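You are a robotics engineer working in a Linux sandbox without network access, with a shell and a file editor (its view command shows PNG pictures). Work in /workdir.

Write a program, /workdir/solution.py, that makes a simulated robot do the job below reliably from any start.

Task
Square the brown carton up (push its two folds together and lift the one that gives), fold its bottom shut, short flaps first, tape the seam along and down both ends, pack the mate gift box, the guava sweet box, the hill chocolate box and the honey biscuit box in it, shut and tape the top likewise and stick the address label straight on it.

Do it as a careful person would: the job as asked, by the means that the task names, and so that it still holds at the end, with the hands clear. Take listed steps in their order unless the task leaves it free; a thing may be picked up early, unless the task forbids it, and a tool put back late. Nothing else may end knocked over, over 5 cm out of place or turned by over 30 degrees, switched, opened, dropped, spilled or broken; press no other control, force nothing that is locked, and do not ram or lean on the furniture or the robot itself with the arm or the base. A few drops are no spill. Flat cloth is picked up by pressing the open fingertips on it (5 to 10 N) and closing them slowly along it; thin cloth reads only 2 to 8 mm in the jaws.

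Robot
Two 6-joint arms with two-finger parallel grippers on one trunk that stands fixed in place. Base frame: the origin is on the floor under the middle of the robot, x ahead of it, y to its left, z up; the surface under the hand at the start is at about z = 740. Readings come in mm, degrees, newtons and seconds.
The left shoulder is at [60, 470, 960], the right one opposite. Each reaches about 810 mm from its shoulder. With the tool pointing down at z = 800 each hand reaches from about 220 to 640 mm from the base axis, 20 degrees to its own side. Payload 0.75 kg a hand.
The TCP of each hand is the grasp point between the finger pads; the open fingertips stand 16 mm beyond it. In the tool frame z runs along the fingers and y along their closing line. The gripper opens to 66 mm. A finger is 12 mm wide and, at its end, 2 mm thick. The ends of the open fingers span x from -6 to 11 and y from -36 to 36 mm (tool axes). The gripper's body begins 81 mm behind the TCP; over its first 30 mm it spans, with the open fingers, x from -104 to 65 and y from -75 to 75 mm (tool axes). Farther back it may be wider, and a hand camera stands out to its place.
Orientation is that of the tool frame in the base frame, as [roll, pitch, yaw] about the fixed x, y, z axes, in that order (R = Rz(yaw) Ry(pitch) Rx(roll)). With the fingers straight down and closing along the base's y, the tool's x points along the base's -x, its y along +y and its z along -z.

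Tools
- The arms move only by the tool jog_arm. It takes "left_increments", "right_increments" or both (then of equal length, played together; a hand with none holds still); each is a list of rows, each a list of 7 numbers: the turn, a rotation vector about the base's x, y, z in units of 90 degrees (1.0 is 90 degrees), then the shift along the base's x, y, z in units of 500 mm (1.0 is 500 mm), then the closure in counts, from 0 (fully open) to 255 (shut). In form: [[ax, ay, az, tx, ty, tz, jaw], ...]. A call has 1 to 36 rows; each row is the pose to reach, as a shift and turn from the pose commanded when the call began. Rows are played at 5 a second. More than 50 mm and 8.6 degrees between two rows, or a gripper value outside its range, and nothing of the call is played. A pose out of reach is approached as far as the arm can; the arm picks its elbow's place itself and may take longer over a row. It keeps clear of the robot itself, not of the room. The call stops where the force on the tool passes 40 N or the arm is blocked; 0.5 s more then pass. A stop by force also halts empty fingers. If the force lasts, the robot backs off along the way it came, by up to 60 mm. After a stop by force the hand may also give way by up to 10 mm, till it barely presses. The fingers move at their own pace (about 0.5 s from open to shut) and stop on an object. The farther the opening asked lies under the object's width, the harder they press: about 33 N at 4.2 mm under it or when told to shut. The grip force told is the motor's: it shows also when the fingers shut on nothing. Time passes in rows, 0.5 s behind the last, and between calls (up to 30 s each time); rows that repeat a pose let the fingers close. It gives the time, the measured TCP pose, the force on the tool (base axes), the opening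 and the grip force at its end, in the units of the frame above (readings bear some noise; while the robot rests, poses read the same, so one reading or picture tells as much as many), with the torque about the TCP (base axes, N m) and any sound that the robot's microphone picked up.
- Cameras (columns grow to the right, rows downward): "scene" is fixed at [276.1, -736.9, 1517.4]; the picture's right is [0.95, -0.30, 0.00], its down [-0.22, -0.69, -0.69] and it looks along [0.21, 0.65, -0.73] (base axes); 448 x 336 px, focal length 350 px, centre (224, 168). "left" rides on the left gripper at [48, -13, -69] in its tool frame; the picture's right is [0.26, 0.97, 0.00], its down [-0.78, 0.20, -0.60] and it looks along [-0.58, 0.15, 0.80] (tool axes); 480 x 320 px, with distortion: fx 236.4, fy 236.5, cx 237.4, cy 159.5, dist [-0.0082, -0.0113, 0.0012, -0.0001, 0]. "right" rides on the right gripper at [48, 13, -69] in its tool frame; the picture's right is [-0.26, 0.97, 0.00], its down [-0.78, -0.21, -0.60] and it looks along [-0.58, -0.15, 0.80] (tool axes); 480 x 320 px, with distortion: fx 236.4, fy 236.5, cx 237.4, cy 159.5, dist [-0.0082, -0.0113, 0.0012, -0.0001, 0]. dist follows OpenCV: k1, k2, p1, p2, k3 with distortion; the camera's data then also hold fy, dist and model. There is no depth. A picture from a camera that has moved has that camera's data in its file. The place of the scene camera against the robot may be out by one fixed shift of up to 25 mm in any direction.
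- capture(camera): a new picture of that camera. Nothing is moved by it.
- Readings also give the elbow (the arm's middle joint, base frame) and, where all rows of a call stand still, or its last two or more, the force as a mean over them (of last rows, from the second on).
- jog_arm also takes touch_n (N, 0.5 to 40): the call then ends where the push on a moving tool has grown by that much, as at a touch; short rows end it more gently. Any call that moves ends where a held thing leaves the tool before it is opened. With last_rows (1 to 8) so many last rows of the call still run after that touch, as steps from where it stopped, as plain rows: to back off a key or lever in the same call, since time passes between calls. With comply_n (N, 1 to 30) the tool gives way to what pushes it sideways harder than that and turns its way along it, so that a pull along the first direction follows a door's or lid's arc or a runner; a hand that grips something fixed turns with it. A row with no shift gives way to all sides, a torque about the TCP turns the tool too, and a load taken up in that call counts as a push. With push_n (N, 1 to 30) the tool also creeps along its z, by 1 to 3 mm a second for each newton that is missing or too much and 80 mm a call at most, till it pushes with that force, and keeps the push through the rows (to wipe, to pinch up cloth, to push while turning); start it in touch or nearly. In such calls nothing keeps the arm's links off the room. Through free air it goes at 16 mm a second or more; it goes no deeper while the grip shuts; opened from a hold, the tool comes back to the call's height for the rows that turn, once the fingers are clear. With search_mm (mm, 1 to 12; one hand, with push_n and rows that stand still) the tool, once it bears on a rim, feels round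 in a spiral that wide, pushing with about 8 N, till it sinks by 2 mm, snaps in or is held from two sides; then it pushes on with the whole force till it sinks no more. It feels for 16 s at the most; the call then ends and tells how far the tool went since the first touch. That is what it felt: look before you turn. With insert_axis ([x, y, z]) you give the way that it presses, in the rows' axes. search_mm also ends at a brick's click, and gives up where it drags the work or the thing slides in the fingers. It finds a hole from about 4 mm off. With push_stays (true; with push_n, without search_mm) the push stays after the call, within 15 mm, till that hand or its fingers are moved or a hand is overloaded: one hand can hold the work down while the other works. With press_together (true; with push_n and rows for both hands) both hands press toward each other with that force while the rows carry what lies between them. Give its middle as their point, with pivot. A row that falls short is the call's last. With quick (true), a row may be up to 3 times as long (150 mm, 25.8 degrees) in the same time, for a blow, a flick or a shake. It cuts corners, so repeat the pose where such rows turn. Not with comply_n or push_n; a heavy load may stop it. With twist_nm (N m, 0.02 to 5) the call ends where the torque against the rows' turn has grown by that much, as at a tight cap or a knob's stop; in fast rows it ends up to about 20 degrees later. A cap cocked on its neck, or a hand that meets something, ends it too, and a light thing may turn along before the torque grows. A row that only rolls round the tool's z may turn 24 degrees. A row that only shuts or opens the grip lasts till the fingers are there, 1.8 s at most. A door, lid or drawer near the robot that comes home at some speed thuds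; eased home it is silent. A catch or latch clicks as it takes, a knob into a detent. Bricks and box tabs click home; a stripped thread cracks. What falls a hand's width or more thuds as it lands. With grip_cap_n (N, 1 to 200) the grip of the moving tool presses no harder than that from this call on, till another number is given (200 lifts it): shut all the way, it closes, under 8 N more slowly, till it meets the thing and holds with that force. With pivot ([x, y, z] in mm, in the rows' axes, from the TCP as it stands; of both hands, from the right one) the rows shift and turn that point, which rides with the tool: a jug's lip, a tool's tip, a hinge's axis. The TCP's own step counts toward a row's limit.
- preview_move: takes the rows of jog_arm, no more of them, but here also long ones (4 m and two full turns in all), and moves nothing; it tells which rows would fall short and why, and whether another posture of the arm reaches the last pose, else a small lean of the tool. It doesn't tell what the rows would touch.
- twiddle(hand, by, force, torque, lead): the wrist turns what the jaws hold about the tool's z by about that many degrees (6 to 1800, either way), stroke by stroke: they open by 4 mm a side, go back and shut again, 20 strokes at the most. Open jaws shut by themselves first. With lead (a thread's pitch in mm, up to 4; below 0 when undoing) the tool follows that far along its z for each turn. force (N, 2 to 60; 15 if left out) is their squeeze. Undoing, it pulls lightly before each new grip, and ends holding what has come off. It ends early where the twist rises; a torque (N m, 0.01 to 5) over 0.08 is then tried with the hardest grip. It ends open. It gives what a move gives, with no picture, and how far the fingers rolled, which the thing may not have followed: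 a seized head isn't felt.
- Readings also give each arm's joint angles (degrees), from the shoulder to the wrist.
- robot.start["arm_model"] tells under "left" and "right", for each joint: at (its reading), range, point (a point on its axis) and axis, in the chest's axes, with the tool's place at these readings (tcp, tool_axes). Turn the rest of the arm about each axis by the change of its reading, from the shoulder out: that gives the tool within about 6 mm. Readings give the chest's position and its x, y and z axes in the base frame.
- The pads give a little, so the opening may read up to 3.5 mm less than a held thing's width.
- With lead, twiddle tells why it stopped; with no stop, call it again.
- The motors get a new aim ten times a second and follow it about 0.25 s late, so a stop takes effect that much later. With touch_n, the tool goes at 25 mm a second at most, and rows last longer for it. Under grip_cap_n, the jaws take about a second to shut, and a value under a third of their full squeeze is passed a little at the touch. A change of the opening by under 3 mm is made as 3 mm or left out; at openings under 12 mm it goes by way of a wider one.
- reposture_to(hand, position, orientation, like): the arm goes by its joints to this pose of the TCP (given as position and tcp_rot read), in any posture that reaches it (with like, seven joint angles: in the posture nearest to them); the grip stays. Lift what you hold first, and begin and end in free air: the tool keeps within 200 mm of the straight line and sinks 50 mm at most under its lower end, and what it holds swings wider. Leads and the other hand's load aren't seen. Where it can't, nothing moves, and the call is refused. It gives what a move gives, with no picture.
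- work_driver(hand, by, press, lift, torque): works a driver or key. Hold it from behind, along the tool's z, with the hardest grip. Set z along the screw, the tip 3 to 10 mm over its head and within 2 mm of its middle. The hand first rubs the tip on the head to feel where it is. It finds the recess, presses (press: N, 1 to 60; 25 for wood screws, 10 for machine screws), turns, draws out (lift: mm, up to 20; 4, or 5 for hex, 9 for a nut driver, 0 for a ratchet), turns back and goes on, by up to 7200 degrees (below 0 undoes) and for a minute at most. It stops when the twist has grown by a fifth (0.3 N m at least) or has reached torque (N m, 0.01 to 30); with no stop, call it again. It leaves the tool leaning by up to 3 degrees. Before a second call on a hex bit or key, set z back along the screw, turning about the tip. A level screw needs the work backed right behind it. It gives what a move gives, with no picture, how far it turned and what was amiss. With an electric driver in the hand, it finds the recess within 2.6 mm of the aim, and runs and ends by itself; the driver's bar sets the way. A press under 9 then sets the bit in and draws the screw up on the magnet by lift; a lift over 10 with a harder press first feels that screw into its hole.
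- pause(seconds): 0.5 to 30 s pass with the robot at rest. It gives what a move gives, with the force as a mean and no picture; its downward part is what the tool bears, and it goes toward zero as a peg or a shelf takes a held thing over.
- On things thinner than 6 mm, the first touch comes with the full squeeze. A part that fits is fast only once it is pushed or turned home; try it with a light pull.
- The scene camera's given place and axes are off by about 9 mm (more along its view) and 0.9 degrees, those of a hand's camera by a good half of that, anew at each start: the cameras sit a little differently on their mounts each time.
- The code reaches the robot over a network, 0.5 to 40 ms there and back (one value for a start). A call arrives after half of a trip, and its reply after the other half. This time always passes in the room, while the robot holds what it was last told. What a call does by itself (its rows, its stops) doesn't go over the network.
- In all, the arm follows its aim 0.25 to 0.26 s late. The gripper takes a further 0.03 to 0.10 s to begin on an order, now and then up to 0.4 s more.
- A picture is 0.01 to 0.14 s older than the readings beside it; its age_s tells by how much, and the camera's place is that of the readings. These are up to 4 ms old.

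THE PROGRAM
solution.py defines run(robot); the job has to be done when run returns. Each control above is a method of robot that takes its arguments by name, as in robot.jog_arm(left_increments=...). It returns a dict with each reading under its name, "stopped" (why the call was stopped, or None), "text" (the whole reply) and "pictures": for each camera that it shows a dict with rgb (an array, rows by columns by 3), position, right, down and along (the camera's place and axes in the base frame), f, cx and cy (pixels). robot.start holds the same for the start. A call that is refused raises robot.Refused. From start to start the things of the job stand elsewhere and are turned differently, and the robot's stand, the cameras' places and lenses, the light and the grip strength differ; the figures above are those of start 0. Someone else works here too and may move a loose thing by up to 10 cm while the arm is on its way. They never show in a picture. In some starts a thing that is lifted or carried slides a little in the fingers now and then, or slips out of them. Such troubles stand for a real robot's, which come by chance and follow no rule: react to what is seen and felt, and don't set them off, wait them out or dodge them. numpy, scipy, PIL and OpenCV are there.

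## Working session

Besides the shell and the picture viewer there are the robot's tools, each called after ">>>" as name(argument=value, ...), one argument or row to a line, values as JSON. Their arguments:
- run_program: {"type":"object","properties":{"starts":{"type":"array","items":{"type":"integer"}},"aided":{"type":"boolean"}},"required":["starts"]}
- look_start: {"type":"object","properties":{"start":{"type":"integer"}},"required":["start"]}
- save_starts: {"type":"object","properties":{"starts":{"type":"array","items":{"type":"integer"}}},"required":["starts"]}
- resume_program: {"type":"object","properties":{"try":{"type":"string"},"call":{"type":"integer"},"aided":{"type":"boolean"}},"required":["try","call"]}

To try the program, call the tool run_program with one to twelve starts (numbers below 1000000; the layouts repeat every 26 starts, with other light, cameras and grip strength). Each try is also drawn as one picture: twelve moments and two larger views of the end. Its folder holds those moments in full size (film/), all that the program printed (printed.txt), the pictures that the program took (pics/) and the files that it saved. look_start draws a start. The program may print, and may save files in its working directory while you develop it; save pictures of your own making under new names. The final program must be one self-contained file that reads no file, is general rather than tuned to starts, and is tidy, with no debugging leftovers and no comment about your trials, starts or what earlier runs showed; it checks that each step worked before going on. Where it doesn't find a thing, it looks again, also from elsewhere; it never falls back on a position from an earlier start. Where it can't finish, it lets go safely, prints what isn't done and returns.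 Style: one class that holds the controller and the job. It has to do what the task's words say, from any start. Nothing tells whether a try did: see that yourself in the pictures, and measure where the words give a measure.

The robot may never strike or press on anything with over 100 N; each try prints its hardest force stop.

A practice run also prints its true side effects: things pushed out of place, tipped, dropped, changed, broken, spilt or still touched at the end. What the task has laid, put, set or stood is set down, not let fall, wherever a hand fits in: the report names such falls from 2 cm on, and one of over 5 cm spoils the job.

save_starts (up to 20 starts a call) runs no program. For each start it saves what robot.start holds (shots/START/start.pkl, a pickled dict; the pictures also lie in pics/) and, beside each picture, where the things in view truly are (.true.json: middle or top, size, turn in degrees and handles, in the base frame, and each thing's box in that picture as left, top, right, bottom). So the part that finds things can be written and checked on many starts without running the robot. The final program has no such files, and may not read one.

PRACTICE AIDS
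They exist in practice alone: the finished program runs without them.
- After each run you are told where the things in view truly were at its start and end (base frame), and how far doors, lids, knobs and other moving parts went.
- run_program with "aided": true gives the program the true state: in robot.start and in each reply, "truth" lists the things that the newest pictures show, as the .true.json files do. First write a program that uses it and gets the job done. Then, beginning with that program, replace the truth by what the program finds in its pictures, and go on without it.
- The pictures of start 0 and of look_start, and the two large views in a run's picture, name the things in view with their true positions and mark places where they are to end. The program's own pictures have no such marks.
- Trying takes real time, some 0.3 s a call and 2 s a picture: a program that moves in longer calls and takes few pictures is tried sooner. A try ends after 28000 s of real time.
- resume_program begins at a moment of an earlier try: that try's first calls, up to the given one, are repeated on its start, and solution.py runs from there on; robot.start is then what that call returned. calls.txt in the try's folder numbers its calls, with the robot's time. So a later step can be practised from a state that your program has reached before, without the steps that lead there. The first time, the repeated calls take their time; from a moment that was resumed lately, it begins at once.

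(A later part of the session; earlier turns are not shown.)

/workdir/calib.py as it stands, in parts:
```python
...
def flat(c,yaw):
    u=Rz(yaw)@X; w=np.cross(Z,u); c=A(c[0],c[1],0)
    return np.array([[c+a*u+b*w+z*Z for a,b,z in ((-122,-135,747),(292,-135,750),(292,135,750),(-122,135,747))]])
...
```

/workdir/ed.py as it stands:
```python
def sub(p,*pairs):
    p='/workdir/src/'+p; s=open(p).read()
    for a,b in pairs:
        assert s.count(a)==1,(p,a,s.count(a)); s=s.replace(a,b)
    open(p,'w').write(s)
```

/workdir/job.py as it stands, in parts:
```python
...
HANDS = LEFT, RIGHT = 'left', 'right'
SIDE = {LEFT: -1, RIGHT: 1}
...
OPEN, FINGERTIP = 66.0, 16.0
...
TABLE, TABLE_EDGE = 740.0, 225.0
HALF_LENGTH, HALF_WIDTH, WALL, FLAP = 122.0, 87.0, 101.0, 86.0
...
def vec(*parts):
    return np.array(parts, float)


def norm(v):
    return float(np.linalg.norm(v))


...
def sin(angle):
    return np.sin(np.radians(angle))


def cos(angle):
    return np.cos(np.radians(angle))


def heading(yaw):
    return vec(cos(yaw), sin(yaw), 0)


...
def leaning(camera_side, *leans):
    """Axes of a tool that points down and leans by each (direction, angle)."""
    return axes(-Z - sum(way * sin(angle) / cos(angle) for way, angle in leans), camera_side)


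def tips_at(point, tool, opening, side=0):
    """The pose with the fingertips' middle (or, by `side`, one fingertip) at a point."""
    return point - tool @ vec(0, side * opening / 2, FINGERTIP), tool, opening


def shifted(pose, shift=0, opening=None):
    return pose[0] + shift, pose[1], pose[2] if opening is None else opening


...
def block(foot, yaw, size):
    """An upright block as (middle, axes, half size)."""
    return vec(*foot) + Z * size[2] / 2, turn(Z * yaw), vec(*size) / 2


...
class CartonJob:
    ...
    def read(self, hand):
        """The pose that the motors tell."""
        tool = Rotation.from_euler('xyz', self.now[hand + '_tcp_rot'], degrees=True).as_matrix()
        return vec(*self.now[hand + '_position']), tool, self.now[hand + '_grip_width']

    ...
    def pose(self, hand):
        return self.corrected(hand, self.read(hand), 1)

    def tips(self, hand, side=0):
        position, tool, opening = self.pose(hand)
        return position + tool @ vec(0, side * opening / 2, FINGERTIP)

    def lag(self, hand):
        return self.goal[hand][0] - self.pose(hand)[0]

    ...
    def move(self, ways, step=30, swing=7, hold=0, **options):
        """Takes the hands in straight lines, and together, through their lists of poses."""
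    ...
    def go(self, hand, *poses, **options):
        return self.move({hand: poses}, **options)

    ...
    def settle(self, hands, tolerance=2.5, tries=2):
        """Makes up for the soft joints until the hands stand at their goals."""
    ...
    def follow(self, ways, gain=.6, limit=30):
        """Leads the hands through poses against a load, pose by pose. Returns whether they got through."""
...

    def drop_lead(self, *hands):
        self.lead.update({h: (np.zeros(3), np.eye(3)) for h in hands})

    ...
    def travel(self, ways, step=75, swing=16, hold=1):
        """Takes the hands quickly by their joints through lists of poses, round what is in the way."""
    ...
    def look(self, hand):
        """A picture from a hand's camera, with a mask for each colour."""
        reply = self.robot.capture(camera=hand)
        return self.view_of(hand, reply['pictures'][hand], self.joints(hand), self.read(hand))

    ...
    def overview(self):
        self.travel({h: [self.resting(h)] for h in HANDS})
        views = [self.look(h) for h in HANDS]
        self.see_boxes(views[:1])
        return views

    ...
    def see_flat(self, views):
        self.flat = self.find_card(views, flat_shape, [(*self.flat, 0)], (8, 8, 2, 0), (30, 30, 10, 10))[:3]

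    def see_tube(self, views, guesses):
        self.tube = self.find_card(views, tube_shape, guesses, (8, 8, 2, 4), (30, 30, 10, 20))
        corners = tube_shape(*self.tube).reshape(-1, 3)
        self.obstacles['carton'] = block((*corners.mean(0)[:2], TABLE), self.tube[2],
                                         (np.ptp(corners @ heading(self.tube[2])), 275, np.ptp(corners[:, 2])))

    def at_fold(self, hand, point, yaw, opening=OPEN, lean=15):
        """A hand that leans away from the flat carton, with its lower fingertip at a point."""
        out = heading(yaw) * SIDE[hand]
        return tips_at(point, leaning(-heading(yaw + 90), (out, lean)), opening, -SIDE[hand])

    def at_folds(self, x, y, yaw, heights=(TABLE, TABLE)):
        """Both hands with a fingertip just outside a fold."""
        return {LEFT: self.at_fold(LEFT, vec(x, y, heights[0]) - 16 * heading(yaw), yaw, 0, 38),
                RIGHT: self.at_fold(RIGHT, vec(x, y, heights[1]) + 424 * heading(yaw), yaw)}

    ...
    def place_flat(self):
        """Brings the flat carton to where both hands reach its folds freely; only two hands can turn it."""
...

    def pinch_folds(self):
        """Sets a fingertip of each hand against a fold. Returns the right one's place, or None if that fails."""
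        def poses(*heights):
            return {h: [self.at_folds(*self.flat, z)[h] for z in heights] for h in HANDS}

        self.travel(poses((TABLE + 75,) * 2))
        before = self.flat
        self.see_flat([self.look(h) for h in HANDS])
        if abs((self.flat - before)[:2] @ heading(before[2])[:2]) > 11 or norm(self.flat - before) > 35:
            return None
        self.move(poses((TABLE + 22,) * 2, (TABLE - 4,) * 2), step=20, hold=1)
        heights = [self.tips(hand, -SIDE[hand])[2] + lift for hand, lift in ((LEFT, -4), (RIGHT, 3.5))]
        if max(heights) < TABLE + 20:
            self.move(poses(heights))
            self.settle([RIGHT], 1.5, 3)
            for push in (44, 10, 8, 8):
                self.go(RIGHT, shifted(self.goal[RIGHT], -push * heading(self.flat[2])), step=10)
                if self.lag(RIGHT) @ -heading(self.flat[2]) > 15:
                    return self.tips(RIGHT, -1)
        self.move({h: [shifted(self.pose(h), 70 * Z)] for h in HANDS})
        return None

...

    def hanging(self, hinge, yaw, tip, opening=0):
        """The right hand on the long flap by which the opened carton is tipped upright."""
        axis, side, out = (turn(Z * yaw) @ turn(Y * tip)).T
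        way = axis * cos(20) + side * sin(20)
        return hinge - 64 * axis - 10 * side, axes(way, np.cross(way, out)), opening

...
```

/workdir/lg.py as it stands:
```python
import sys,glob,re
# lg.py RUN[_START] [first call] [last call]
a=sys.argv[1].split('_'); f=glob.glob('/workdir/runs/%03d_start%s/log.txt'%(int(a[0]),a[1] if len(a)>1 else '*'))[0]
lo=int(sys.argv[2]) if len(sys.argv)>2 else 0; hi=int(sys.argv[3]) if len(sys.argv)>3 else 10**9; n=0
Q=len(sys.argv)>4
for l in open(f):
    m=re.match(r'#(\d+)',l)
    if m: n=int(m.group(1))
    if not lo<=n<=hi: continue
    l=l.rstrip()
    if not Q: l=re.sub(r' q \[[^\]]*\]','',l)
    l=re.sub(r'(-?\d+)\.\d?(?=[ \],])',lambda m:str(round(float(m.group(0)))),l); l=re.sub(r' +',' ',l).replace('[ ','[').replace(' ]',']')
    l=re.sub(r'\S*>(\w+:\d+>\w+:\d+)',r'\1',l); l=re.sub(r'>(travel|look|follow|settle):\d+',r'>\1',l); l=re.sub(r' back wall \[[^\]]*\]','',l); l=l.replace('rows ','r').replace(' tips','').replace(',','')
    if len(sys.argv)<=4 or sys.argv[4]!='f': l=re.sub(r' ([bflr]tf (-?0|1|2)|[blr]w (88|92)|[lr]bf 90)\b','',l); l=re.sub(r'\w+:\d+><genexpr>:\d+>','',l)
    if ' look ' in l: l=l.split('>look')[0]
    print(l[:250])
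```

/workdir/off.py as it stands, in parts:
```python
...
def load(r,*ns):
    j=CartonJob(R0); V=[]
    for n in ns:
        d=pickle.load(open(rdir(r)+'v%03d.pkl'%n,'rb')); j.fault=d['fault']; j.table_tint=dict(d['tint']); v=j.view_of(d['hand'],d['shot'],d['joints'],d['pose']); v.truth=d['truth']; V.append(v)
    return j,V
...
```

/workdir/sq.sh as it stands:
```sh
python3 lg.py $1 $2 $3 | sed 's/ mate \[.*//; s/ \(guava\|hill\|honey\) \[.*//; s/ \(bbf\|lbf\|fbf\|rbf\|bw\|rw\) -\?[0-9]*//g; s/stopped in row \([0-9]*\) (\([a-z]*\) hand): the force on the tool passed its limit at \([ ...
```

>>> run_program(
  starts=[2,7,11,19],
  aided=true,
)

```text
start 2: the program ran to its end; ended at 116 s after 96 calls; force stops 0; side effects: none; picture: runs/091_start2/film.png
truly, at the start (base frame, mm): mate gift box middle [314.0, 30.0, 760.0], turned -4.0 degrees; brown carton inside top [326.0, -229.0, 828.0], turned -58.0 degrees; guava sweet box middle [356.0, 133.0, 757.0], turned -132.0 degrees; honey biscuit box middle [498.0, -6.0, 760.0], turned 7.0 degrees; address label middle [615.0, -40.0, 815.0], turned -74.0 degrees; brown carton left wall middle [345.0, -175.0, 749.0], turned to 2.0 degrees (shut 90.0, open 0.0); brown carton front top flap middle [443.0, -155.0, 742.0], turned to 0.0 degrees (shut 90.0, open 0.0); brown carton left top flap middle [421.0, -127.0, 749.0], turned to 0.0 degrees (shut 90.0, open 0.0); brown carton back wall middle [454.0, -349.0, 752.0], turned to 178.0 degrees (shut 90.0, open 0.0); brown carton back top flap middle [533.0, -299.0, 752.0], turned to 0.0 degrees (shut 90.0, open 0.0); brown carton front bottom flap middle [284.0, -255.0, 742.0], turned to 0.0 degrees (shut 90.0, open 0.0); brown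 carton left bottom flap middle [269.0, -223.0, 749.0], turned to 0.0 degrees (shut 90.0, open 0.0); brown carton back bottom flap middle [374.0, -399.0, 752.0], turned to 0.0 degrees (shut 90.0, open 0.0); green perch middle [415.0, 820.0, 761.0], turned 0.0 degrees; green perch middle [415.0, 890.0, 761.0], turned 0.0 degrees; label feeder middle [640.0, -33.0, 777.0], turned -74.0 degrees
truly, at the end (base frame, mm): brown carton middle [395.0, -112.0, 742.0], turned -90.0 degrees; mate gift box middle [571.0, 166.0, 760.0], turned 90.0 degrees; guava sweet box middle [329.0, 165.0, 757.0], turned -90.0 degrees; hill chocolate box middle [482.0, 165.0, 753.0], turned 91.0 degrees; honey biscuit box middle [345.0, 299.0, 760.0], turned -89.0 degrees; address label middle [615.0, -40.0, 815.0], turned -74.0 degrees; brown carton right wall middle [393.0, -317.0, 745.0], turned to 2.0 degrees (shut 90.0, open 0.0); brown carton left wall middle [395.0, -77.0, 749.0], turned to 2.0 degrees (shut 90.0, open 0.0); brown carton back wall middle [393.0, -282.0, 752.0], turned to 178.0 degrees (shut 90.0, open 0.0); brown carton left top flap middle [485.0, -78.0, 748.0], turned to 0.2 degrees (shut 90.0, open 0.0); brown carton left bottom flap middle [305.0, -76.0, 748.0], turned to 0.2 degrees (shut 90.0, open 0.0); brown carton back top flap middle [487.0, -283.0, 752.0], turned to 0.1 degrees (shut 90.0, open 0.0); brown carton back bottom flap middle [300.0, -281.0, 752.0], turned to 0.1 degrees (shut 90.0, open 0.0); brown carton front top flap middle [489.0, -113.0, 742.0], turned to 0.1 degrees (shut 90.0, open 0.0); brown carton front bottom flap middle [301.0, -111.0, 742.0], turned to 0.0 degrees (shut 90.0, open 0.0); label feeder middle [640.0, -33.0, 777.0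], turned -74.0 degrees
truly, parts that move: brown carton left wall turns from 90 (shut) to 0 (open) degrees: 2 at the start, 2 to 9.1 on the way, 2 at the end; brown carton front top flap turns from 90 (shut) to 0 (open) degrees: 0 at the start, 0 to 0.1 on the way, 0.1 at the end; brown carton left top flap turns from 90 (shut) to 0 (open) degrees: 0 at the start, 0 to 0.2 on the way, 0.2 at the end; brown carton back wall turns from 90 (shut) to 0 (open) degrees: 178 at the start, 170.9 to 178 on the way, 178 at the end; brown carton back top flap turns from 90 (shut) to 0 (open) degrees: 0 at the start, 0 to 0.1 on the way, 0.1 at the end; brown carton front bottom flap turns from 90 (shut) to 0 (open) degrees: 0 at the start, 0 to 0.1 on the way, 0 at the end; brown carton left bottom flap turns from 90 (shut) to 0 (open) degrees: 0 at the start, 0 to 0.2 on the way, 0.2 at the end; brown carton back bottom flap turns from 90 (shut) to 0 (open) degrees: 0 at the start, 0 to 0.1 on the way, 0.1 at the end
== step 0 find the things: call 0, sim 0, wall 0
== step 1 make room: call 15, sim 11, wall 35
== step 2 square the carton up: call 52, sim 63, wall 171
upper tip 3.5 14:9:2.0 21:14:2.0 26:19:2.0 30:19:2.0 33:21:2.0 37:24:2.0 41:26:2.0
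point tip 9.1 18:12:2.1 26:18:2.5 33:21:9.1
== end: call 96, sim 116, wall 351 {'jog_arm': 316, 'capture': 26}

start 7: the program ran to its end; ended at 83 s after 67 calls; force stops 0; side effects: none; picture: runs/091_start7/film.png
truly, at the start (base frame, mm): brown carton middle [439.0, -205.0, 742.0], turned -92.0 degrees; mate gift box middle [318.0, -27.0, 760.0], turned -4.0 degrees; brown carton inside top [394.0, -203.0, 828.0], turned -92.0 degrees; guava sweet box middle [358.0, 186.0, 757.0], turned -2.0 degrees; hill chocolate box middle [471.0, 8.0, 753.0], turned -81.0 degrees; honey biscuit box middle [355.0, 84.0, 760.0], turned 12.0 degrees; address label middle [572.0, 84.0, 815.0], turned -86.0 degrees; brown carton front bottom flap middle [345.0, -202.0, 742.0], turned to 0.0 degrees (shut 90.0, open 0.0); brown carton left bottom flap middle [350.0, -167.0, 749.0], turned to 0.0 degrees (shut 90.0, open 0.0); brown carton left wall middle [440.0, -170.0, 749.0], turned to 2.0 degrees (shut 90.0, open 0.0); brown carton back bottom flap middle [339.0, -371.0, 752.0], turned to 0.0 degrees (shut 90.0, open 0.0); brown carton back wall middle [433.0, -374.0, 752.0], turned to 178.0 degrees (shut 90.0, open 0.0); brown carton left top flap middle [530.0, -173.0, 749.0], turned to 0.0 degrees (shut 90.0, open 0.0); brown carton front top flap middle [533.0, -208.0, 742.0], turned to 0.0 degrees (shut 90.0, open 0.0); brown carton back top flap middle [527.0, -378.0, 752.0], turned to 0.0 degrees (shut 90.0, open 0.0); leaflet middle [736.0, -223.0, 873.0], turned -108.0 degrees
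truly, at the end (base frame, mm): brown carton middle [361.0, -119.0, 742.0], turned -88.0 degrees; mate gift box middle [585.0, 248.0, 760.0], turned 75.0 degrees; brown carton inside top [316.0, -121.0, 828.0], turned -88.0 degrees; guava sweet box middle [358.0, 186.0, 757.0], turned -2.0 degrees; hill chocolate box middle [339.0, 287.0, 753.0], turned -14.0 degrees; honey biscuit box middle [480.0, 214.0, 760.0], turned 76.0 degrees; address label middle [572.0, 84.0, 815.0], turned -86.0 degrees; brown carton right wall middle [368.0, -324.0, 745.0], turned to 2.0 degrees (shut 90.0, open 0.0); brown carton left wall middle [360.0, -84.0, 749.0], turned to 2.0 degrees (shut 90.0, open 0.0); brown carton back wall middle [367.0, -289.0, 752.0], turned to 178.0 degrees (shut 90.0, open 0.0); brown carton right top flap middle [458.0, -321.0, 745.0], turned to -0.0 degrees (shut 90.0, open 0.0); brown carton left bottom flap middle [270.0, -87.0, 749.0], turned to 0.0 degrees (shut 90.0, open 0.0); brown carton left top flap middle [450.0, -81.0, 749.0], turned to 0.0 degrees (shut 90.0, open 0.0); brown carton back bottom flap middle [273.0, -292.0, 752.0], turned to 0.0 degrees (shut 90.0, open 0.0); brown carton back top flap middle [460.0, -286.0, 752.0], turned to 0.0 degrees (shut 90.0, open 0.0); brown carton front bottom flap middle [267.0, -122.0, 742.0], turned to 0.0 degrees (shut 90.0, open 0.0)
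truly, parts that move: brown carton front bottom flap turns from 90 (shut) to 0 (open) degrees: 0 at the start, 0 to 0 on the way, 0 at the end; brown carton left bottom flap turns from 90 (shut) to 0 (open) degrees: 0 at the start, 0 to 0 on the way, 0 at the end; brown carton left wall turns from 90 (shut) to 0 (open) degrees: 2 at the start, 2 to 9.1 on the way, 2 at the end; brown carton back bottom flap turns from 90 (shut) to 0 (open) degrees: 0 at the start, 0 to 0 on the way, 0 at the end; brown carton back wall turns from 90 (shut) to 0 (open) degrees: 178 at the start, 170.9 to 178 on the way, 178 at the end; brown carton left top flap turns from 90 (shut) to 0 (open) degrees: 0 at the start, 0 to 0 on the way, 0 at the end; brown carton front top flap turns from 90 (shut) to 0 (open) degrees: 0 at the start, 0 to 0.3 on the way, 0.3 at the end; brown carton back top flap turns from 90 (shut) to 0 (open) degrees: 0 at the start, 0 to 0 on the way, 0 at the end
== step 0 find the things: call 0, sim 0, wall 0
== step 1 make room: call 15, sim 10, wall 32
== step 2 square the carton up: call 44, sim 54, wall 133
point tip 9.9 14:10:2.0 21:16:2.0 27:20:9.1
== end: call 67, sim 83, wall 240 {'jog_arm': 209, 'capture': 22}

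start 11: the program ran to its end; ended at 105 s after 97 calls; force stops 0; side effects: none; picture: runs/091_start11/film.png
truly, at the start (base frame, mm): brown carton middle [420.0, -115.0, 742.0], turned -90.0 degrees; mate gift box middle [330.0, 75.0, 760.0], turned 0.0 degrees; brown carton inside top [375.0, -115.0, 828.0], turned -90.0 degrees; guava sweet box middle [341.0, 250.0, 757.0], turned -101.0 degrees; hill chocolate box middle [469.0, 135.0, 753.0], turned 170.0 degrees; honey biscuit box middle [518.0, 261.0, 760.0], turned -157.0 degrees; address label middle [590.0, 130.0, 815.0], turned -90.0 degrees; brown carton left bottom flap middle [330.0, -80.0, 749.0], turned to 0.0 degrees (shut 90.0, open 0.0); brown carton front bottom flap middle [326.0, -115.0, 742.0], turned to 0.0 degrees (shut 90.0, open 0.0); brown carton left wall middle [420.0, -80.0, 749.0], turned to 2.0 degrees (shut 90.0, open 0.0); brown carton left top flap middle [510.0, -80.0, 749.0], turned to 0.0 degrees (shut 90.0, open 0.0); brown carton front top flap middle [514.0, -115.0, 742.0], turned to 0.0 degrees (shut 90.0, open 0.0); brown carton back bottom flap middle [326.0, -285.0, 752.0], turned to 0.0 degrees (shut 90.0, open 0.0); brown carton back wall middle [420.0, -285.0, 752.0], turned to 178.0 degrees (shut 90.0, open 0.0); brown carton right bottom flap middle [330.0, -320.0, 745.0], turned to -0.0 degrees (shut 90.0, open 0.0); brown carton right wall middle [420.0, -320.0, 745.0], turned to 2.0 degrees (shut 90.0, open 0.0)
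truly, at the end (base frame, mm): brown carton middle [399.0, -85.0, 742.0], turned -89.0 degrees; mate gift box middle [345.0, 389.0, 760.0], turned 90.0 degrees; guava sweet box middle [341.0, 250.0, 757.0], turned -101.0 degrees; hill chocolate box middle [455.0, 172.0, 753.0], turned 122.0 degrees; honey biscuit box middle [518.0, 261.0, 760.0], turned -157.0 degrees; address label middle [590.0, 130.0, 815.0], turned -90.0 degrees; brown carton right wall middle [403.0, -291.0, 745.0], turned to 2.0 degrees (shut 90.0, open 0.0); brown carton left wall middle [399.0, -50.0, 749.0], turned to 2.0 degrees (shut 90.0, open 0.0); brown carton back wall middle [402.0, -255.0, 752.0], turned to 178.0 degrees (shut 90.0, open 0.0); brown carton right bottom flap middle [313.0, -292.0, 745.0], turned to 0.3 degrees (shut 90.0, open 0.0); brown carton left top flap middle [489.0, -49.0, 749.0], turned to -0.1 degrees (shut 90.0, open 0.0); brown carton left bottom flap middle [309.0, -52.0, 749.0], turned to -0.0 degrees (shut 90.0, open 0.0); brown carton back bottom flap middle [309.0, -257.0, 752.0], turned to 0.1 degrees (shut 90.0, open 0.0); brown carton back top flap middle [496.0, -254.0, 751.0], turned to 0.2 degrees (shut 90.0, open 0.0); brown carton front top flap middle [493.0, -84.0, 742.0], turned to 0.5 degrees (shut 90.0, open 0.0); brown carton front bottom flap middle [305.0, -87.0, 742.0], turned to 0.4 degrees (shut 90.0, open 0.0)
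truly, parts that move: brown carton left bottom flap turns from 90 (shut) to 0 (open) degrees: 0 at the start, 0 to 0 on the way, -0 at the end; brown carton front bottom flap turns from 90 (shut) to 0 (open) degrees: 0 at the start, 0 to 0.4 on the way, 0.4 at the end; brown carton left wall turns from 90 (shut) to 0 (open) degrees: 2 at the start, 2 to 9.4 on the way, 2 at the end; brown carton left top flap turns from 90 (shut) to 0 (open) degrees: 0 at the start, -0.2 to 0 on the way, -0.1 at the end; brown carton front top flap turns from 90 (shut) to 0 (open) degrees: 0 at the start, 0 to 0.6 on the way, 0.5 at the end; brown carton back bottom flap turns from 90 (shut) to 0 (open) degrees: 0 at the start, 0 to 0.1 on the way, 0.1 at the end; brown carton back wall turns from 90 (shut) to 0 (open) degrees: 178 at the start, 170.6 to 178 on the way, 178 at the end; brown carton right bottom flap turns from 90 (shut) to 0 (open) degrees: -0 at the start, -0 to 0.3 on the way, 0.3 at the end
== step 0 find the things: call 0, sim 0, wall 0
== step 1 make room: call 15, sim 10, wall 35
== step 2 square the carton up: call 33, sim 36, wall 89
low tip 2.0 18:11:2.0 23:14:2.0 27:16:2.0 32:19:2.0 36:21:2.0 41:24:2.0
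upper tip 2.5 18:11:2.0 25:16:2.0 31:19:2.0 36:22:2.0 41:25:2.0
point tip 8.8 18:11:2.1 24:16:9.4
== end: call 97, sim 105, wall 332 {'jog_arm': 295, 'capture': 27}

start 19: the program ran to its end; ended at 89 s after 77 calls; force stops 0; side effects: none; picture: runs/091_start19/film.png
truly, at the start (base frame, mm): brown carton middle [408.0, -221.0, 742.0], turned -66.0 degrees; mate gift box middle [266.0, 100.0, 760.0], turned 93.0 degrees; brown carton inside top [368.0, -239.0, 828.0], turned -66.0 degrees; guava sweet box middle [317.0, -18.0, 757.0], turned 32.0 degrees; hill chocolate box middle [373.0, 202.0, 753.0], turned 66.0 degrees; honey biscuit box middle [446.0, -2.0, 760.0], turned -9.0 degrees; address label middle [594.0, -27.0, 815.0], turned -120.0 degrees; brown carton left bottom flap middle [312.0, -226.0, 749.0], turned to 0.0 degrees (shut 90.0, open 0.0); brown carton left wall middle [394.0, -189.0, 749.0], turned to 2.0 degrees (shut 90.0, open 0.0); brown carton left top flap middle [476.0, -152.0, 749.0], turned to 0.0 degrees (shut 90.0, open 0.0); brown carton front bottom flap middle [323.0, -260.0, 742.0], turned to 0.0 degrees (shut 90.0, open 0.0); label feeder middle [616.0, -40.0, 777.0], turned -120.0 degrees; brown carton front top flap middle [494.0, -182.0, 742.0], turned to 0.0 degrees (shut 90.0, open 0.0); brown carton back bottom flap middle [393.0, -414.0, 752.0], turned to 0.0 degrees (shut 90.0, open 0.0); brown carton back wall middle [478.0, -376.0, 752.0], turned to 178.0 degrees (shut 90.0, open 0.0); brown carton back top flap middle [564.0, -337.0, 752.0], turned to 0.0 degrees (shut 90.0, open 0.0)
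truly, at the end (base frame, mm): brown carton middle [375.0, -142.0, 742.0], turned -91.0 degrees; mate gift box middle [471.0, 169.0, 760.0], turned 75.0 degrees; brown carton inside top [331.0, -141.0, 828.0], turned -91.0 degrees; guava sweet box middle [574.0, 168.0, 757.0], turned 90.0 degrees; hill chocolate box middle [373.0, 202.0, 753.0], turned 66.0 degrees; honey biscuit box middle [275.0, 215.0, 760.0], turned -105.0 degrees; address label middle [594.0, -27.0, 815.0], turned -120.0 degrees; brown carton left wall middle [376.0, -107.0, 749.0], turned to 2.0 degrees (shut 90.0, open 0.0); brown carton right wall middle [371.0, -347.0, 745.0], turned to 2.0 degrees (shut 90.0, open 0.0); red tape gun middle [467.0, -588.0, 769.0], turned 25.0 degrees; brown carton left bottom flap middle [286.0, -105.0, 749.0], turned to 0.0 degrees (shut 90.0, open 0.0); brown carton left top flap middle [466.0, -109.0, 749.0], turned to 0.0 degrees (shut 90.0, open 0.0); brown carton back wall middle [371.0, -312.0, 752.0], turned to 178.0 degrees (shut 90.0, open 0.0); brown carton right bottom flap middle [281.0, -345.0, 745.0], turned to -0.0 degrees (shut 90.0, open 0.0); brown carton back top flap middle [465.0, -314.0, 752.0], turned to 0.0 degrees (shut 90.0, open 0.0); brown carton front bottom flap middle [281.0, -140.0, 742.0], turned to 0.0 degrees (shut 90.0, open 0.0)
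truly, parts that move: brown carton left bottom flap turns from 90 (shut) to 0 (open) degrees: 0 at the start, 0 to 0 on the way, 0 at the end; brown carton left wall turns from 90 (shut) to 0 (open) degrees: 2 at the start, 2 to 8.8 on the way, 2 at the end; brown carton left top flap turns from 90 (shut) to 0 (open) degrees: 0 at the start, 0 to 0 on the way, 0 at the end; brown carton front bottom flap turns from 90 (shut) to 0 (open) degrees: 0 at the start, 0 to 0 on the way, 0 at the end; brown carton front top flap turns from 90 (shut) to 0 (open) degrees: 0 at the start, 0 to 0 on the way, 0 at the end; brown carton back bottom flap turns from 90 (shut) to 0 (open) degrees: 0 at the start, 0 to 0 on the way, 0 at the end; brown carton back wall turns from 90 (shut) to 0 (open) degrees: 178 at the start, 171.2 to 178 on the way, 178 at the end; brown carton back top flap turns from 90 (shut) to 0 (open) degrees: 0 at the start, 0 to 0 on the way, 0 at the end
== step 0 find the things: call 0, sim 0, wall 0
== step 1 make room: call 15, sim 10, wall 34
== step 2 square the carton up: call 53, sim 60, wall 154
shutpoint tip 7.4 15:10:2.0 19:13:8.8
== end: call 77, sim 89, wall 261 {'jog_arm': 229, 'capture': 22}
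```

```bash
cd /workdir; cat > /tmp/e.py <<'E'
import re
from ed import sub
s=open('src/e_open.py').read()
a=s.index('    def pinch_folds(self):'); b=s.index('    def hanging(self')
new='''    def pinch_folds(self, lift):
        """Sets a fingertip of each hand against a fold. Returns the carton's right foot, or None if that fails.

        The folds only give if they are pushed on the line between the two sheets, `lift` over the table."""
        def poses(*heights):
            return {h: [self.at_folds(*self.flat, z)[h] for z in heights] for h in HANDS}

        self.travel(poses((TABLE + 75,) * 2))
        before = self.flat
        self.see_flat([self.look(h) for h in HANDS])
        u = heading(self.flat[2])
        if abs((self.flat - before)[:2] @ u[:2]) > 11 or norm(self.flat - before) > 35:
            return None
        self.move(poses((TABLE + 22,) * 2, (TABLE + 4,) * 2), step=18)
        self.feel_down(HANDS)
        floor = vec(*(self.tips(h, -SIDE[h])[2] for h in HANDS))
        if floor.max() < TABLE + 20:
            self.move(poses(floor + (-4, lift)))
            self.settle([RIGHT], 1.5, 3)
            for push in (40, 10, 8, 8):
                self.go(RIGHT, shifted(self.goal[RIGHT], -push * u), step=10)
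                if self.lag(RIGHT) @ -u > 12:
                    return vec(*self.tips(RIGHT, -1)[:2], floor[1] + 4) - 2 * HALF_WIDTH * u
        self.move({h: [shifted(self.pose(h), 70 * Z)] for h in HANDS})
        return None

    def swing_wall(self, foot, *arc, opening=OPEN, on_top=False, **options):
        """Leads the right hand round the carton's right foot, through (angle, push, press, lean).

        Its outer fingertip follows the fold; with `on_top`, its inner one follows the upper wall."""
        u = heading(self.flat[2])
        foot = foot + on_top * (4 * Z - 46 * u)
        return self.go(RIGHT, *(tips_at(foot + 2 * HALF_WIDTH * (u * cos(angle) + Z * sin(angle)) - push * u - press * Z,
                                        leaning(np.cross(u, Z), (u, lean)), opening, 1 if on_top else -1)
                                for angle, push, press, lean in arc), **options)

    def raise_fold(self, foot):
        """Lifts the right fold, pushes till it gives and takes the walls upright. Returns the right foot, or None."""
        u, stop, span = heading(self.flat[2]), self.tips(LEFT), norm(self.tips(RIGHT, -1) - self.tips(LEFT))
        self.swing_wall(foot, (2, 16, 0, 17), (9, 18, 0, 17), step=8)
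        for push in (36, 48):
            stopped = self.swing_wall(foot, *((a, p, 0, 17) for a, p in ((9, push), (9, push), (10, push), (19, 30), (29, 22))), step=8, hold=1)
            if norm(self.tips(RIGHT, -1) - self.tips(LEFT)) < span - 7 and self.lag(RIGHT) @ -u > 5:
                self.swing_wall(foot, *((a, 10 - a / 10, 3, 17) for a in (36, 46, 56, 66, 76, 85)), opening=46, step=14)
                if norm(self.lag(RIGHT)) < 30:
                    return foot + ((self.tips(LEFT) - stop) @ u) * u
                break
            if stopped or self.lag(RIGHT) @ -u < 5:
                break
        self.swing_wall(foot, (28, -8, 0, 17), (2, -26, 0, 17), (2, -40, -80, 17), step=20)
        self.go(LEFT, shifted(self.goal[LEFT], 70 * Z - 30 * u))
        return None

    def bend_walls(self, foot):
        """Takes the upright walls well over, as they spring back.

        First the inner fingertip holds the upper wall, so that the outer one can get behind the right wall."""
        u = heading(self.flat[2])
        self.swing_wall(foot, (86, 0, 4, 4), (86, 0, 6, -6), opening=46, on_top=True, step=10, hold=1)
        press = np.clip(12 + self.lag(RIGHT)[2], 0, 12)
        self.swing_wall(foot, (86, 0, press, -4), (86, 0, press, 6), (86, 0, press, 18), on_top=True, step=10)
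        self.go(LEFT, shifted(self.goal[LEFT], 60 * Z - 45 * u), shifted(self.goal[LEFT], 190 * Z - 150 * u), step=40)
        self.swing_wall(foot, *((a, 4, press, 18) for a in (98, 109, 119, 127, 135, 135)), on_top=True, step=15)
        self.obstacles['carton'] = block((*(foot - 90 * u)[:2], TABLE), self.flat[2], (320, 275, 172))
        self.swing_wall(foot, *((a, 0, press - up, 18) for a, up in ((122, 4), (108, 6), (94, 8), (80, 12), (68, 30), (68, 90))), on_top=True, step=20)

    def square_up(self):
        for lift in (10, 8, 12, 10, 7, 10):
            self.place_flat()
            foot = self.pinch_folds(lift)
            foot = None if foot is None else self.raise_fold(foot)
            if foot is None:
                continue
            self.bend_walls(foot)
            left_foot = foot - 2 * HALF_LENGTH * heading(self.flat[2])
            self.see_tube(self.overview(), [(*left_foot[:2], self.flat[2], angle) for angle in (70, 35, 3)])
            if self.tube[3] > 55:
                return
            del self.obstacles['carton']
            if self.tube[3] > 12:
                break
            self.flat = self.tube[:3]
        raise RuntimeError('the carton does not open')

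'''
open('src/e_open.py','w').write(s[:a]+new+s[b:])
sub('e_open.py',("opening=OPEN, lean=15):","opening=OPEN, lean=17):"),("- 16 * heading(yaw), yaw, 0, 38)","- 14 * heading(yaw), yaw, 0, 42)"))
sub('b_move.py',("    def drop_lead(self, *hands):",'''    def feel_down(self, hands):
        """Lowers the hands in small steps till they no longer follow."""
        for _ in range(8):
            before = {h: self.tips(h)[2] for h in hands}
            self.move({h: [shifted(self.goal[h], -4 * Z)] for h in hands}, hold=1)
            hands = [h for h in hands if before[h] - self.tips(h)[2] > 1.5]
            if not hands:
                return

    def drop_lead(self, *hands):'''))
E
PYTHONPATH=. python3 /tmp/e.py; sh build.sh; python3 -c "
from job import *
u=heading(-90); print(np.cross(u,Z),-heading(0))"; sh sq.sh 090_22 100 160 230 | tail -62
```

```text
[-1.000000e+00 -6.123234e-17  0.000000e+00] [-1. -0. -0.]
#123 t177 tape:1363>take_gun:1265 r9 | r [404 -585 918] lag [4 -1 8] F [0 1 -9] w 21.8
#124 t183 bring_gun:1285>travel r25 | r [522 -219 1136] lag [1 2 10] F [-9 -4 -9] w 22 | l [307 -65 1008] lag [3 1 -4] F [-3 10 -2] w 65.7
 T front [405 -15 876] 156 90 roller [-172 -72 21] tilt 87 skew [1 2] read [-170 -68 20] 87
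#125 t185 <lambda>:1531>lay_tape:1326 r7 | l [308 -70 938] lag [3 5 -22] F [-1 0 11] w 64.9
 T front [405 -14 876] 156 90 roller [-173 -73 21] tilt 87 skew [1 2] read [-171 -68 21] 87
#126 t186 lay_tape:1329>roll:1316 r5 | r [533 -157 1057] lag [0 2 11] F [10 5 -2] w 21.8
 T front [405 -14 876] 156 90 roller [-158 -14 -58] tilt 87 skew [1 2] read [-156 -8 -58] 87
#127 t188 lay_tape:1330>roll:1316 r7 | r [500 -144 1058] lag [-13 18 10] F [8 0 -5] w 22.0
 T front [405 -14 876] 156 90 roller [-134 -16 -58] tilt 82 skew [2 2] read [-127 -10 -58] 85
#128 t190 lay_tape:1331>roll:1316 r7 | r [494 -140 1105] lag [-10 14 12] F [-3 -7 -9] w 22.0
 T front [405 -14 876] 156 90 roller [-136 -15 -12] tilt 80 skew [2 2] read [-125 -9 -12] 83
#129 t192 lay_tape:1347>roll:1316 r6 | r [526 -218 1133] lag [-3 1 13] F [12 4 1] w 21.9
 T front [405 -14 876] 156 90 roller [-180 -71 16] tilt 85 skew [1 2] read [-174 -65 18] 87
#130 t193 <lambda>:1531>lay_tape:1348 r3 | l [305 -66 982] lag [5 2 -2] F [0 0 -5] w 65.7
 T front [404 -13 876] 156 90 roller [-180 -69 16] tilt 86 skew [1 1] read [-175 -66 17] 87
#131 t194 bring_gun:1285>travel r2 | r [526 -217 1133] lag [-2 1 13] F [10 5 0] w 22 | l [305 -66 1006] lag [5 2 -2] F [0 0 -3] w 65.7
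 T front [404 -13 876] 156 90 roller [-180 -69 16] tilt 86 skew [1 1] read [-174 -66 17] 87
#132 t196 <lambda>:1531>lay_tape:1326 r7 | l [306 -71 936] lag [4 6 -21] F [-1 -1 11] w 64.9
 T front [404 -13 876] 156 90 roller [-179 -72 16] tilt 86 skew [1 2] read [-174 -66 18] 87
#133 t198 lay_tape:1329>roll:1316 r5 | r [532 -155 1058] lag [2 1 11] F [12 5 -1] w 21.9
 T front [404 -13 876] 156 90 roller [-157 -14 -64] tilt 87 skew [1 2] read [-154 -8 -57] 87
#134 t200 lay_tape:1330>roll:1316 r8 | r [497 -142 1060] lag [-15 18 9] F [14 2 -2] w 21.9
 T front [404 -13 876] 156 90 roller [-136 -15 -64] tilt 82 skew [2 2] read [-125 -10 -56] 84
#135 t202 lay_tape:1331>roll:1316 r7 | r [491 -138 1106] lag [-11 15 10] F [-3 -7 -9] w 22.0
 T front [404 -13 876] 156 90 roller [-136 -13 -17] tilt 80 skew [2 2] read [-123 -9 -10] 83
#136 t203 lay_tape:1347>roll:1316 r6 | r [527 -218 1135] lag [-3 2 11] F [12 4 1] w 21.7
 T front [404 -13 876] 156 90 roller [-180 -70 12] tilt 86 skew [1 2] read [-176 -67 20] 87
#137 t205 <lambda>:1531>lay_tape:1348 r3 | l [305 -65 980] lag [5 1 -1] F [-1 -1 -3] w 65.7
 T front [404 -12 876] 156 90 roller [-179 -72 12] tilt 86 skew [1 2] read [-175 -68 20] 87
#138 t206 bring_gun:1285>travel r2 | r [526 -218 1135] lag [-3 2 11] F [11 4 0] w 22 | l [305 -65 1006] lag [6 1 -2] F [0 0 -3] w 65.7
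#139 t207 <lambda>:1531>lay_tape:1326 r7 | l [306 -69 935] lag [4 4 -20] F [-1 -1 11] w 64.9
#140 t209 lay_tape:1329>roll:1316 r5 | r [534 -158 1055] lag [0 3 13] F [13 5 -2] w 21.7
 T front [404 -12 876] 156 90 roller [-162 -16 -69] tilt 86 skew [1 2] read [-158 -11 -60] 87
#141 t211 lay_tape:1330>roll:1316 r8 | r [494 -141 1060] lag [-15 19 9] F [15 3 -1] w 22.0
 T front [404 -12 876] 156 90 roller [-135 -16 -65] tilt 81 skew [2 2] read [-123 -10 -56] 84
#142 t213 lay_tape:1331>roll:1316 r7 | r [488 -138 1105] lag [-13 17 11] F [-1 -7 -8] w 22.1
 T front [404 -12 876] 156 90 roller [-136 -17 -20] tilt 79 skew [2 2] read [-121 -11 -11] 83
#143 t215 lay_tape:1347>roll:1316 r6 | r [527 -217 1134] lag [-4 0 11] F [11 4 0] w 21.7
 T front [404 -13 876] 156 90 roller [-181 -71 9] tilt 86 skew [1 2] read [-176 -65 19] 87
#144 t216 <lambda>:1531>lay_tape:1348 r3 | l [305 -64 981] lag [5 0 -1] F [1 -1 -3] w 65.7
 T front [404 -11 876] 156 90 roller [-180 -72 9] tilt 86 skew [1 2] read [-175 -67 19] 87
#145 t222 bring_gun:1285>travel r25 | r [404 -586 921] lag [4 0 5] F [1 0 0] w 22 | l [324 189 1122] lag [2 0 -4] F [5 -4 3] w 65.7
 T front [404 -11 876] 156 90 roller [-392 -330 -52] tilt 23 skew [-12 55] read [-395 -342 -47] 21
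#146 t223 tape:1366>put_gun:1294 r4 | r [403 -586 828] lag [4 0 3] F [1 0 -1] w 21.7
 T front [404 -11 876] 156 90 roller [-391 -329 -144] tilt 23 skew [-12 55] read [-395 -343 -140] 21
#147 t225 tape:1366>put_gun:1296 r8 | r [405 -586 756] lag [3 0 0] F [-5 2 8] w 21.7
 T front [404 -11 876] 156 90 roller [-398 -329 -160] tilt -0 skew [0 57] read [-397 -343 -210] 20
#148 t226 tape:1366>put_gun:1298 r1 | r [405 -586 755] lag [2 0 1] F [-4 2 4] w 55.7
 T front [404 -11 876] 156 90
#149 t228 tape:1366>put_gun:1299 r4 | r [405 -585 864] lag [3 -1 2] F [0 1 -4] w 55.7
 fit see_carton:1150>find_card:960 [366 -90 63 -1 90 90 90 90] -> [365 -90 65 -1 90 90 90 90] sd [1 1 0 0 8 8 8 8] agree 0.65
 fit see_carton:1150>find_card:960 [366 -90 65 -1 90 90 90 90] -> [365 -90 65 -1 90 90 90 88] sd [1 1 0 0 8 8 8 8] agree 0.64
FAILED at call 152 0f wall %.0f'%(ksteps[k][0]link.nj.now['time_s']time.time()-t0)); steps[k][1]()
 ~~~~~~~~~~~^^
 File "/workdir/job.py" line 1531 in <lambda>
 (f'fold the long {side} flaps' self.fold_long_flaps) (f'tape the {side}' lambda: self.tape(tab))]
 ~~~~~~~~~^^^^^
 File "/workdir/job.py" line 1370 in tape
 raise RuntimeError('the tape does not lie all along the seam')
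RuntimeError: the tape does not lie all along the seam

 P153 front [404 -11 876] 156 90
```

```bash
cd /workdir; cat > tp.sh <<'E'
# tp.sh RUN_START first last : tape log, one line per call
python3 lg.py $1 $2 $3 | grep -A1 "lay_tape" | grep -v "^--" | sed 's/.*>\?lay_tape:\([0-9]*\)[^ ]* /L\1 /; s/ T .*roller/  R/; s/ T front.*//; s/ w 2[0-9.]*//' | awk '/^  R/{printf "%s", $0; next} {printf "\n%s", $0}' | grep -v '^$' | cut -c1-${4:-170}; echo
E
sh tp.sh 090_6 243 275; echo; sh tp.sh 090_17 156 214 | head -48
```

```text
L1326 r7 | l [307 -73 934] lag [4 9 -18] F [0 -1 13] w 65.0  R [-163 -61 25] tilt 86 skew [0 0] read [-162 -65 24] 87
L1329 r5 | r [531 -144 1056] lag [6 0 13] F [12 7 -1]  R [-146 -5 -60] tilt 87 skew [0 1] read [-146 -8 -60] 87
L1330 r7 | r [500 -137 1060] lag [-11 19 9] F [14 2 -2]  R [-137 -7 -58] tilt 80 skew [2 0] read [-122 -11 -56] 85
L1331 r7 | r [496 -134 1107] lag [-9 17 10] F [-3 -6 -9] ['heard: rip']  R [-136 -7 -11] tilt 78 skew [2 1] read [-121 -10 -10] 83
L1332 r14 | r [371 -78 1114] lag [2 2 -3] F [5 5 4] ['heard: rip']  R [-72 1 12] tilt 55 skew [0 0] read [-67 -2 11] 58
L1333 r18 | l [377 -16 964] lag [-1 2 0] F [1 0 3] w 55.7  R [-71 -1 12] tilt 55 skew [0 0] read [-66 -3 11] 58
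L1334 r4 | l [377 -23 937] lag [-1 8 -22] F [2 -1 15] w 55.7  R [-73 0 12] tilt 55 skew [0 0] read [-66 -3 11] 58
L1335 r19 | r [143 13 1073] lag [3 1 -2] F [2 -7 0] ['heard: rip rip rip']  R [114 -2 12] tilt 32 skew [0 0] read [118 -4 10] 35
L1338 r3 | r [125 20 1064] lag [7 0 3] F [0 -4 -3]  R [135 -3 0] tilt 33 skew [0 0] read [136 -6 2] 35
L1342 r11 | r [131 17 1013] lag [25 -3 6] F [-6 2 0] ['heard: rip']  R [136 1 -60] tilt 37 skew [-2 0] read [128 -2 -48] 34
L1344 r10 | r [170 5 1052] lag [7 0 10] F [0 2 -9] ['heard: snap']  R [149 0 -55] tilt 57 skew [0 0] read [140 -4 -46] 54
L1345 r12 | r [102 -74 1168] lag [6 -1 6] F [-1 7 0]  R [197 -96 56] tilt 61 skew [0 0] read [185 -103 64] 58
L1348 r3 | l [375 -15 980] lag [1 0 0] F [-2 2 -3] w 55.7  R [195 -99 56] tilt 61 skew [0 0] read [184 -104 64] 58


L1326 r7 | l [311 -71 937] lag [3 6 -22] F [-2 -1 16] w 65.0  R [-172 -54 22] tilt 87 skew [1 -2] read [-168 -66 22] 87
L1329 r5 | r [540 -156 1055] lag [-2 1 13] F [13 5 -1]  R [-156 3 -60] tilt 87 skew [1 -1] read [-154 -9 -60] 87
L1330 r7 | r [503 -139 1058] lag [-12 13 10] F [14 4 -1]  R [-136 2 -60] tilt 81 skew [2 -1] read [-119 -8 -58] 85
L1331 r7 | r [497 -135 1104] lag [-10 10 12] F [-5 -6 -9]  R [-136 6 -14] tilt 79 skew [2 -1] read [-117 -6 -12] 84
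L1347 r6 | r [532 -217 1134] lag [-4 1 12] F [12 4 2]  R [-175 -52 16] tilt 87 skew [1 -2] read [-171 -66 19] 87
L1348 r3 | l [310 -64 978] lag [4 0 2] F [1 0 -3] w 66.1  R [-176 -56 16] tilt 87 skew [1 -2] read [-172 -68 18] 87
L1326 r7 | l [311 -70 937] lag [4 5 -21] F [-2 0 14] w 65.0  R [-175 -54 16] tilt 87 skew [1 -2] read [-171 -67 18] 87
L1329 r5 | r [538 -155 1055] lag [-1 1 14] F [12 6 -1]  R [-156 6 -62] tilt 87 skew [0 -2] read [-153 -8 -60] 87
L1330 r8 | r [499 -137 1058] lag [-13 13 10] F [13 3 -1]  R [-137 4 -61] tilt 80 skew [2 -2] read [-116 -8 -57] 85
L1331 r7 | r [494 -134 1103] lag [-10 11 13] F [-3 -5 -8]  R [-136 5 -16] tilt 78 skew [1 -2] read [-113 -7 -13] 84
L1347 r6 | r [531 -218 1134] lag [-4 2 12] F [11 4 1]  R [-176 -55 15] tilt 87 skew [1 -2] read [-172 -68 19] 87
L1348 r3 | l [309 -65 978] lag [5 1 2] F [0 -1 -3] w 66.1  R [-173 -55 15] tilt 88 skew [1 -2] read [-172 -69 19] 87
L1326 r7 | l [311 -70 937] lag [4 6 -21] F [-2 -1 15] w 65.2  R [-175 -54 15] tilt 87 skew [1 -2] read [-172 -68 19] 87
L1329 r5 | r [538 -155 1055] lag [-1 0 14] F [12 5 -1]  R [-156 4 -64] tilt 87 skew [1 -1] read [-153 -8 -60] 87
L1330 r8 | r [495 -135 1058] lag [-13 13 10] F [14 3 -2]  R [-136 4 -64] tilt 79 skew [1 -1] read [-113 -7 -58] 85
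L1331 r7 | r [490 -133 1106] lag [-11 12 10] F [-4 -7 -8] ['heard: rip']  R [-137 5 -15] tilt 77 skew [2 -1] read [-112 -7 -10] 83
L1332 r15 | r [379 -80 1114] lag [-3 0 -2] F [5 5 4] ['heard: rip']  R [-92 10 12] tilt 53 skew [-1 -2] read [-72 -1 10] 58
L1333 r18 | l [381 -17 963] lag [1 -2 1] F [1 -1 2] w 56.0  R [-91 11 12] tilt 54 skew [-1 -3] read [-72 -2 11] 57
L1334 r4 | l [382 -24 940] lag [0 5 -25] F [3 -2 17] w 56.0  R [-91 12 12] tilt 54 skew [-1 -3] read [-72 -1 11] 57
L1335 r19 | r [152 20 1067] lag [1 0 3] F [2 -8 -3] ['heard: rip rip rip']  R [97 6 12] tilt 32 skew [-2 -1] read [116 -5 2] 36
L1338 r3 | r [141 26 1062] lag [-2 0 4] F [3 -7 -2]  R [106 6 12] tilt 30 skew [-1 -1] read [124 -5 2] 34
L1338 r1 | r [136 28 1062] lag [-1 1 4] F [3 -8 -3]  R [111 6 13] tilt 30 skew [-1 -1] read [129 -5 2] 34
L1338 r1 | r [132 30 1062] lag [-1 0 4] F [3 -7 -2]  R [116 7 13] tilt 30 skew [-1 -1] read [134 -5 2] 34
L1338 r1 | r [127 33 1063] lag [-1 0 4] F [3 -8 -3]  R [122 9 12] tilt 31 skew [-2 -1] read [139 -4 2] 34
L1338 r1 | r [121 34 1058] lag [0 1 8] F [3 -8 -5]  R [143 5 -8] tilt 37 skew [-2 0] read [146 -7 -3] 34
L1338 r1 | r [116 36 1057] lag [0 0 8] F [4 -9 -5]  R [148 6 -10] tilt 37 skew [-2 -1] read [152 -6 -4] 34
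L1342 r12 | r [135 28 1012] lag [13 -2 7] F [-4 2 0] ['heard: snap rip']  R [138 14 -64] tilt 41 skew [-4 -2] read [131 -2 -49] 34
L1344 r12 | r [160 19 1051] lag [0 1 11] F [2 -7 -7] ['heard: snap']  R [167 10 -58] tilt 60 skew [-1 -2] read [158 -5 -48] 54
L1345 r11 | r [109 -64 1166] lag [2 -3 8] F [0 8 0]  R [190 -85 53] tilt 64 skew [-1 -2] read [182 -101 62] 58
L1348 r3 | l [381 -16 978] lag [1 -2 2] F [0 0 -4] w 56.0  R [191 -86 53] tilt 65 skew [-1 -2] read [181 -102 62] 58
```

```bash
cd /workdir; sh tp.sh 090_4 453 489 | head -14; ls runs/090_start22/pics | tail -8; ls runs/090_start22 | tail -20
```

```text
L1326 r7 | l [320 -64 935] lag [0 4 -20] F [-1 -2 15] w 65.0  R [-170 -84 32] tilt 86 skew [2 12] read [-170 -61 26] 87
L1329 r5 | r [543 -144 1056] lag [0 -5 12] F [12 5 -1]  R [-152 -28 -52] tilt 86 skew [2 12] read [-153 -6 -59] 87
L1330 r7 | r [510 -134 1060] lag [-14 13 9] F [14 2 -1]  R [-137 -30 -51] tilt 80 skew [3 11] read [-128 -9 -56] 84
L1331 r7 | r [505 -131 1105] lag [-11 11 11] F [0 -7 -8]  R [-136 -28 -7] tilt 79 skew [4 11] read [-126 -9 -12] 83
L1347 r6 | r [534 -210 1135] lag [0 -1 11] F [11 4 2]  R [-173 -84 23] tilt 85 skew [2 10] read [-170 -69 20] 87
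L1348 r3 | l [318 -57 978] lag [2 -2 2] F [0 0 -3] w 65.8  R [-173 -90 23] tilt 86 skew [2 11] read [-171 -73 20] 87
L1326 r7 | l [318 -65 935] lag [2 5 -19] F [-2 -1 14] w 65.2  R [-172 -86 23] tilt 86 skew [2 10] read [-171 -71 20] 87
L1329 r5 | r [543 -145 1058] lag [0 -4 10] F [11 6 0]  R [-157 -28 -52] tilt 85 skew [2 11] read [-155 -9 -57] 87
L1330 r8 | r [506 -132 1059] lag [-14 13 10] F [14 2 -3]  R [-134 -25 -55] tilt 80 skew [3 10] read [-125 -10 -58] 84
L1331 r7 | r [500 -129 1107] lag [-11 12 9] F [-2 -7 -8]  R [-136 -22 -6] tilt 78 skew [3 8] read [-123 -10 -9] 83
L1347 r6 | r [533 -208 1135] lag [0 -3 10] F [12 4 1]  R [-173 -78 21] tilt 85 skew [2 8] read [-171 -68 20] 87
L1348 r3 | l [317 -56 978] lag [3 -3 2] F [0 -1 -3] w 65.8  R [-173 -79 22] tilt 86 skew [1 8] read [-172 -69 20] 87
L1326 r7 | l [318 -64 935] lag [2 4 -20] F [-1 -1 14] w 65.2  R [-174 -77 22] tilt 85 skew [1 8] read [-172 -68 20] 87
L1329 r5 | r [543 -146 1055] lag [0 -3 14] F [12 6 -1]  R [-159 -21 -58] tilt 85 skew [1 9] read [-157 -9 -60] 87
142_right.json
142_right.png
180_left.json
180_left.png
181_right.json
181_right.png
182_scene.json
182_scene.png
v017.pkl
v027.pkl
v036.pkl
v046.pkl
v047.pkl
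v053.pkl
v054.pkl
v060.pkl
v061.pkl
v063.pkl
v064.pkl
v081.pkl
v082.pkl
v092.pkl
v093.pkl
v115.pkl
v116.pkl
v118.pkl
v151.pkl
v152.pkl
```

```bash
cd /workdir; python3 - <<'E'
import pickle,cv2,numpy as np
v=pickle.load(open('runs/090_start22/v118.pkl','rb')); a=v['shot']['rgb'][...,::-1]
print([t for n,t in v['truth'].items() if 'gun' in n])
import glob
best=[]
for f in ('runs/090_start22/v009.pkl','runs/090_start22/v012.pkl','runs/090_start22/v015.pkl'):
    w=pickle.load(open(f,'rb')); t=w['truth'].get('red tape gun'); print(f,t and t.get('box'))
w=pickle.load(open('runs/090_start22/v012.pkl','rb'))
cv2.imwrite('view/a.png',np.hstack([cv2.resize(x,None,fx=1.7,fy=1.7,interpolation=cv2.INTER_CUBIC) for x in (a,w['shot']['rgb'][...,::-1])]))
E
```

```text
[{'name': 'red tape gun', 'centre': [439.0, -552.0, 769.0], 'size': [307.0, 125.0, 58.0], 'yaw': 18.0, 'tilt': 0, 'foot_top_z': [740.0, 798.0], 'handles': [[355.0, -597.0, 769.0]]}]
runs/090_start22/v009.pkl None
runs/090_start22/v012.pkl None
runs/090_start22/v015.pkl None
```

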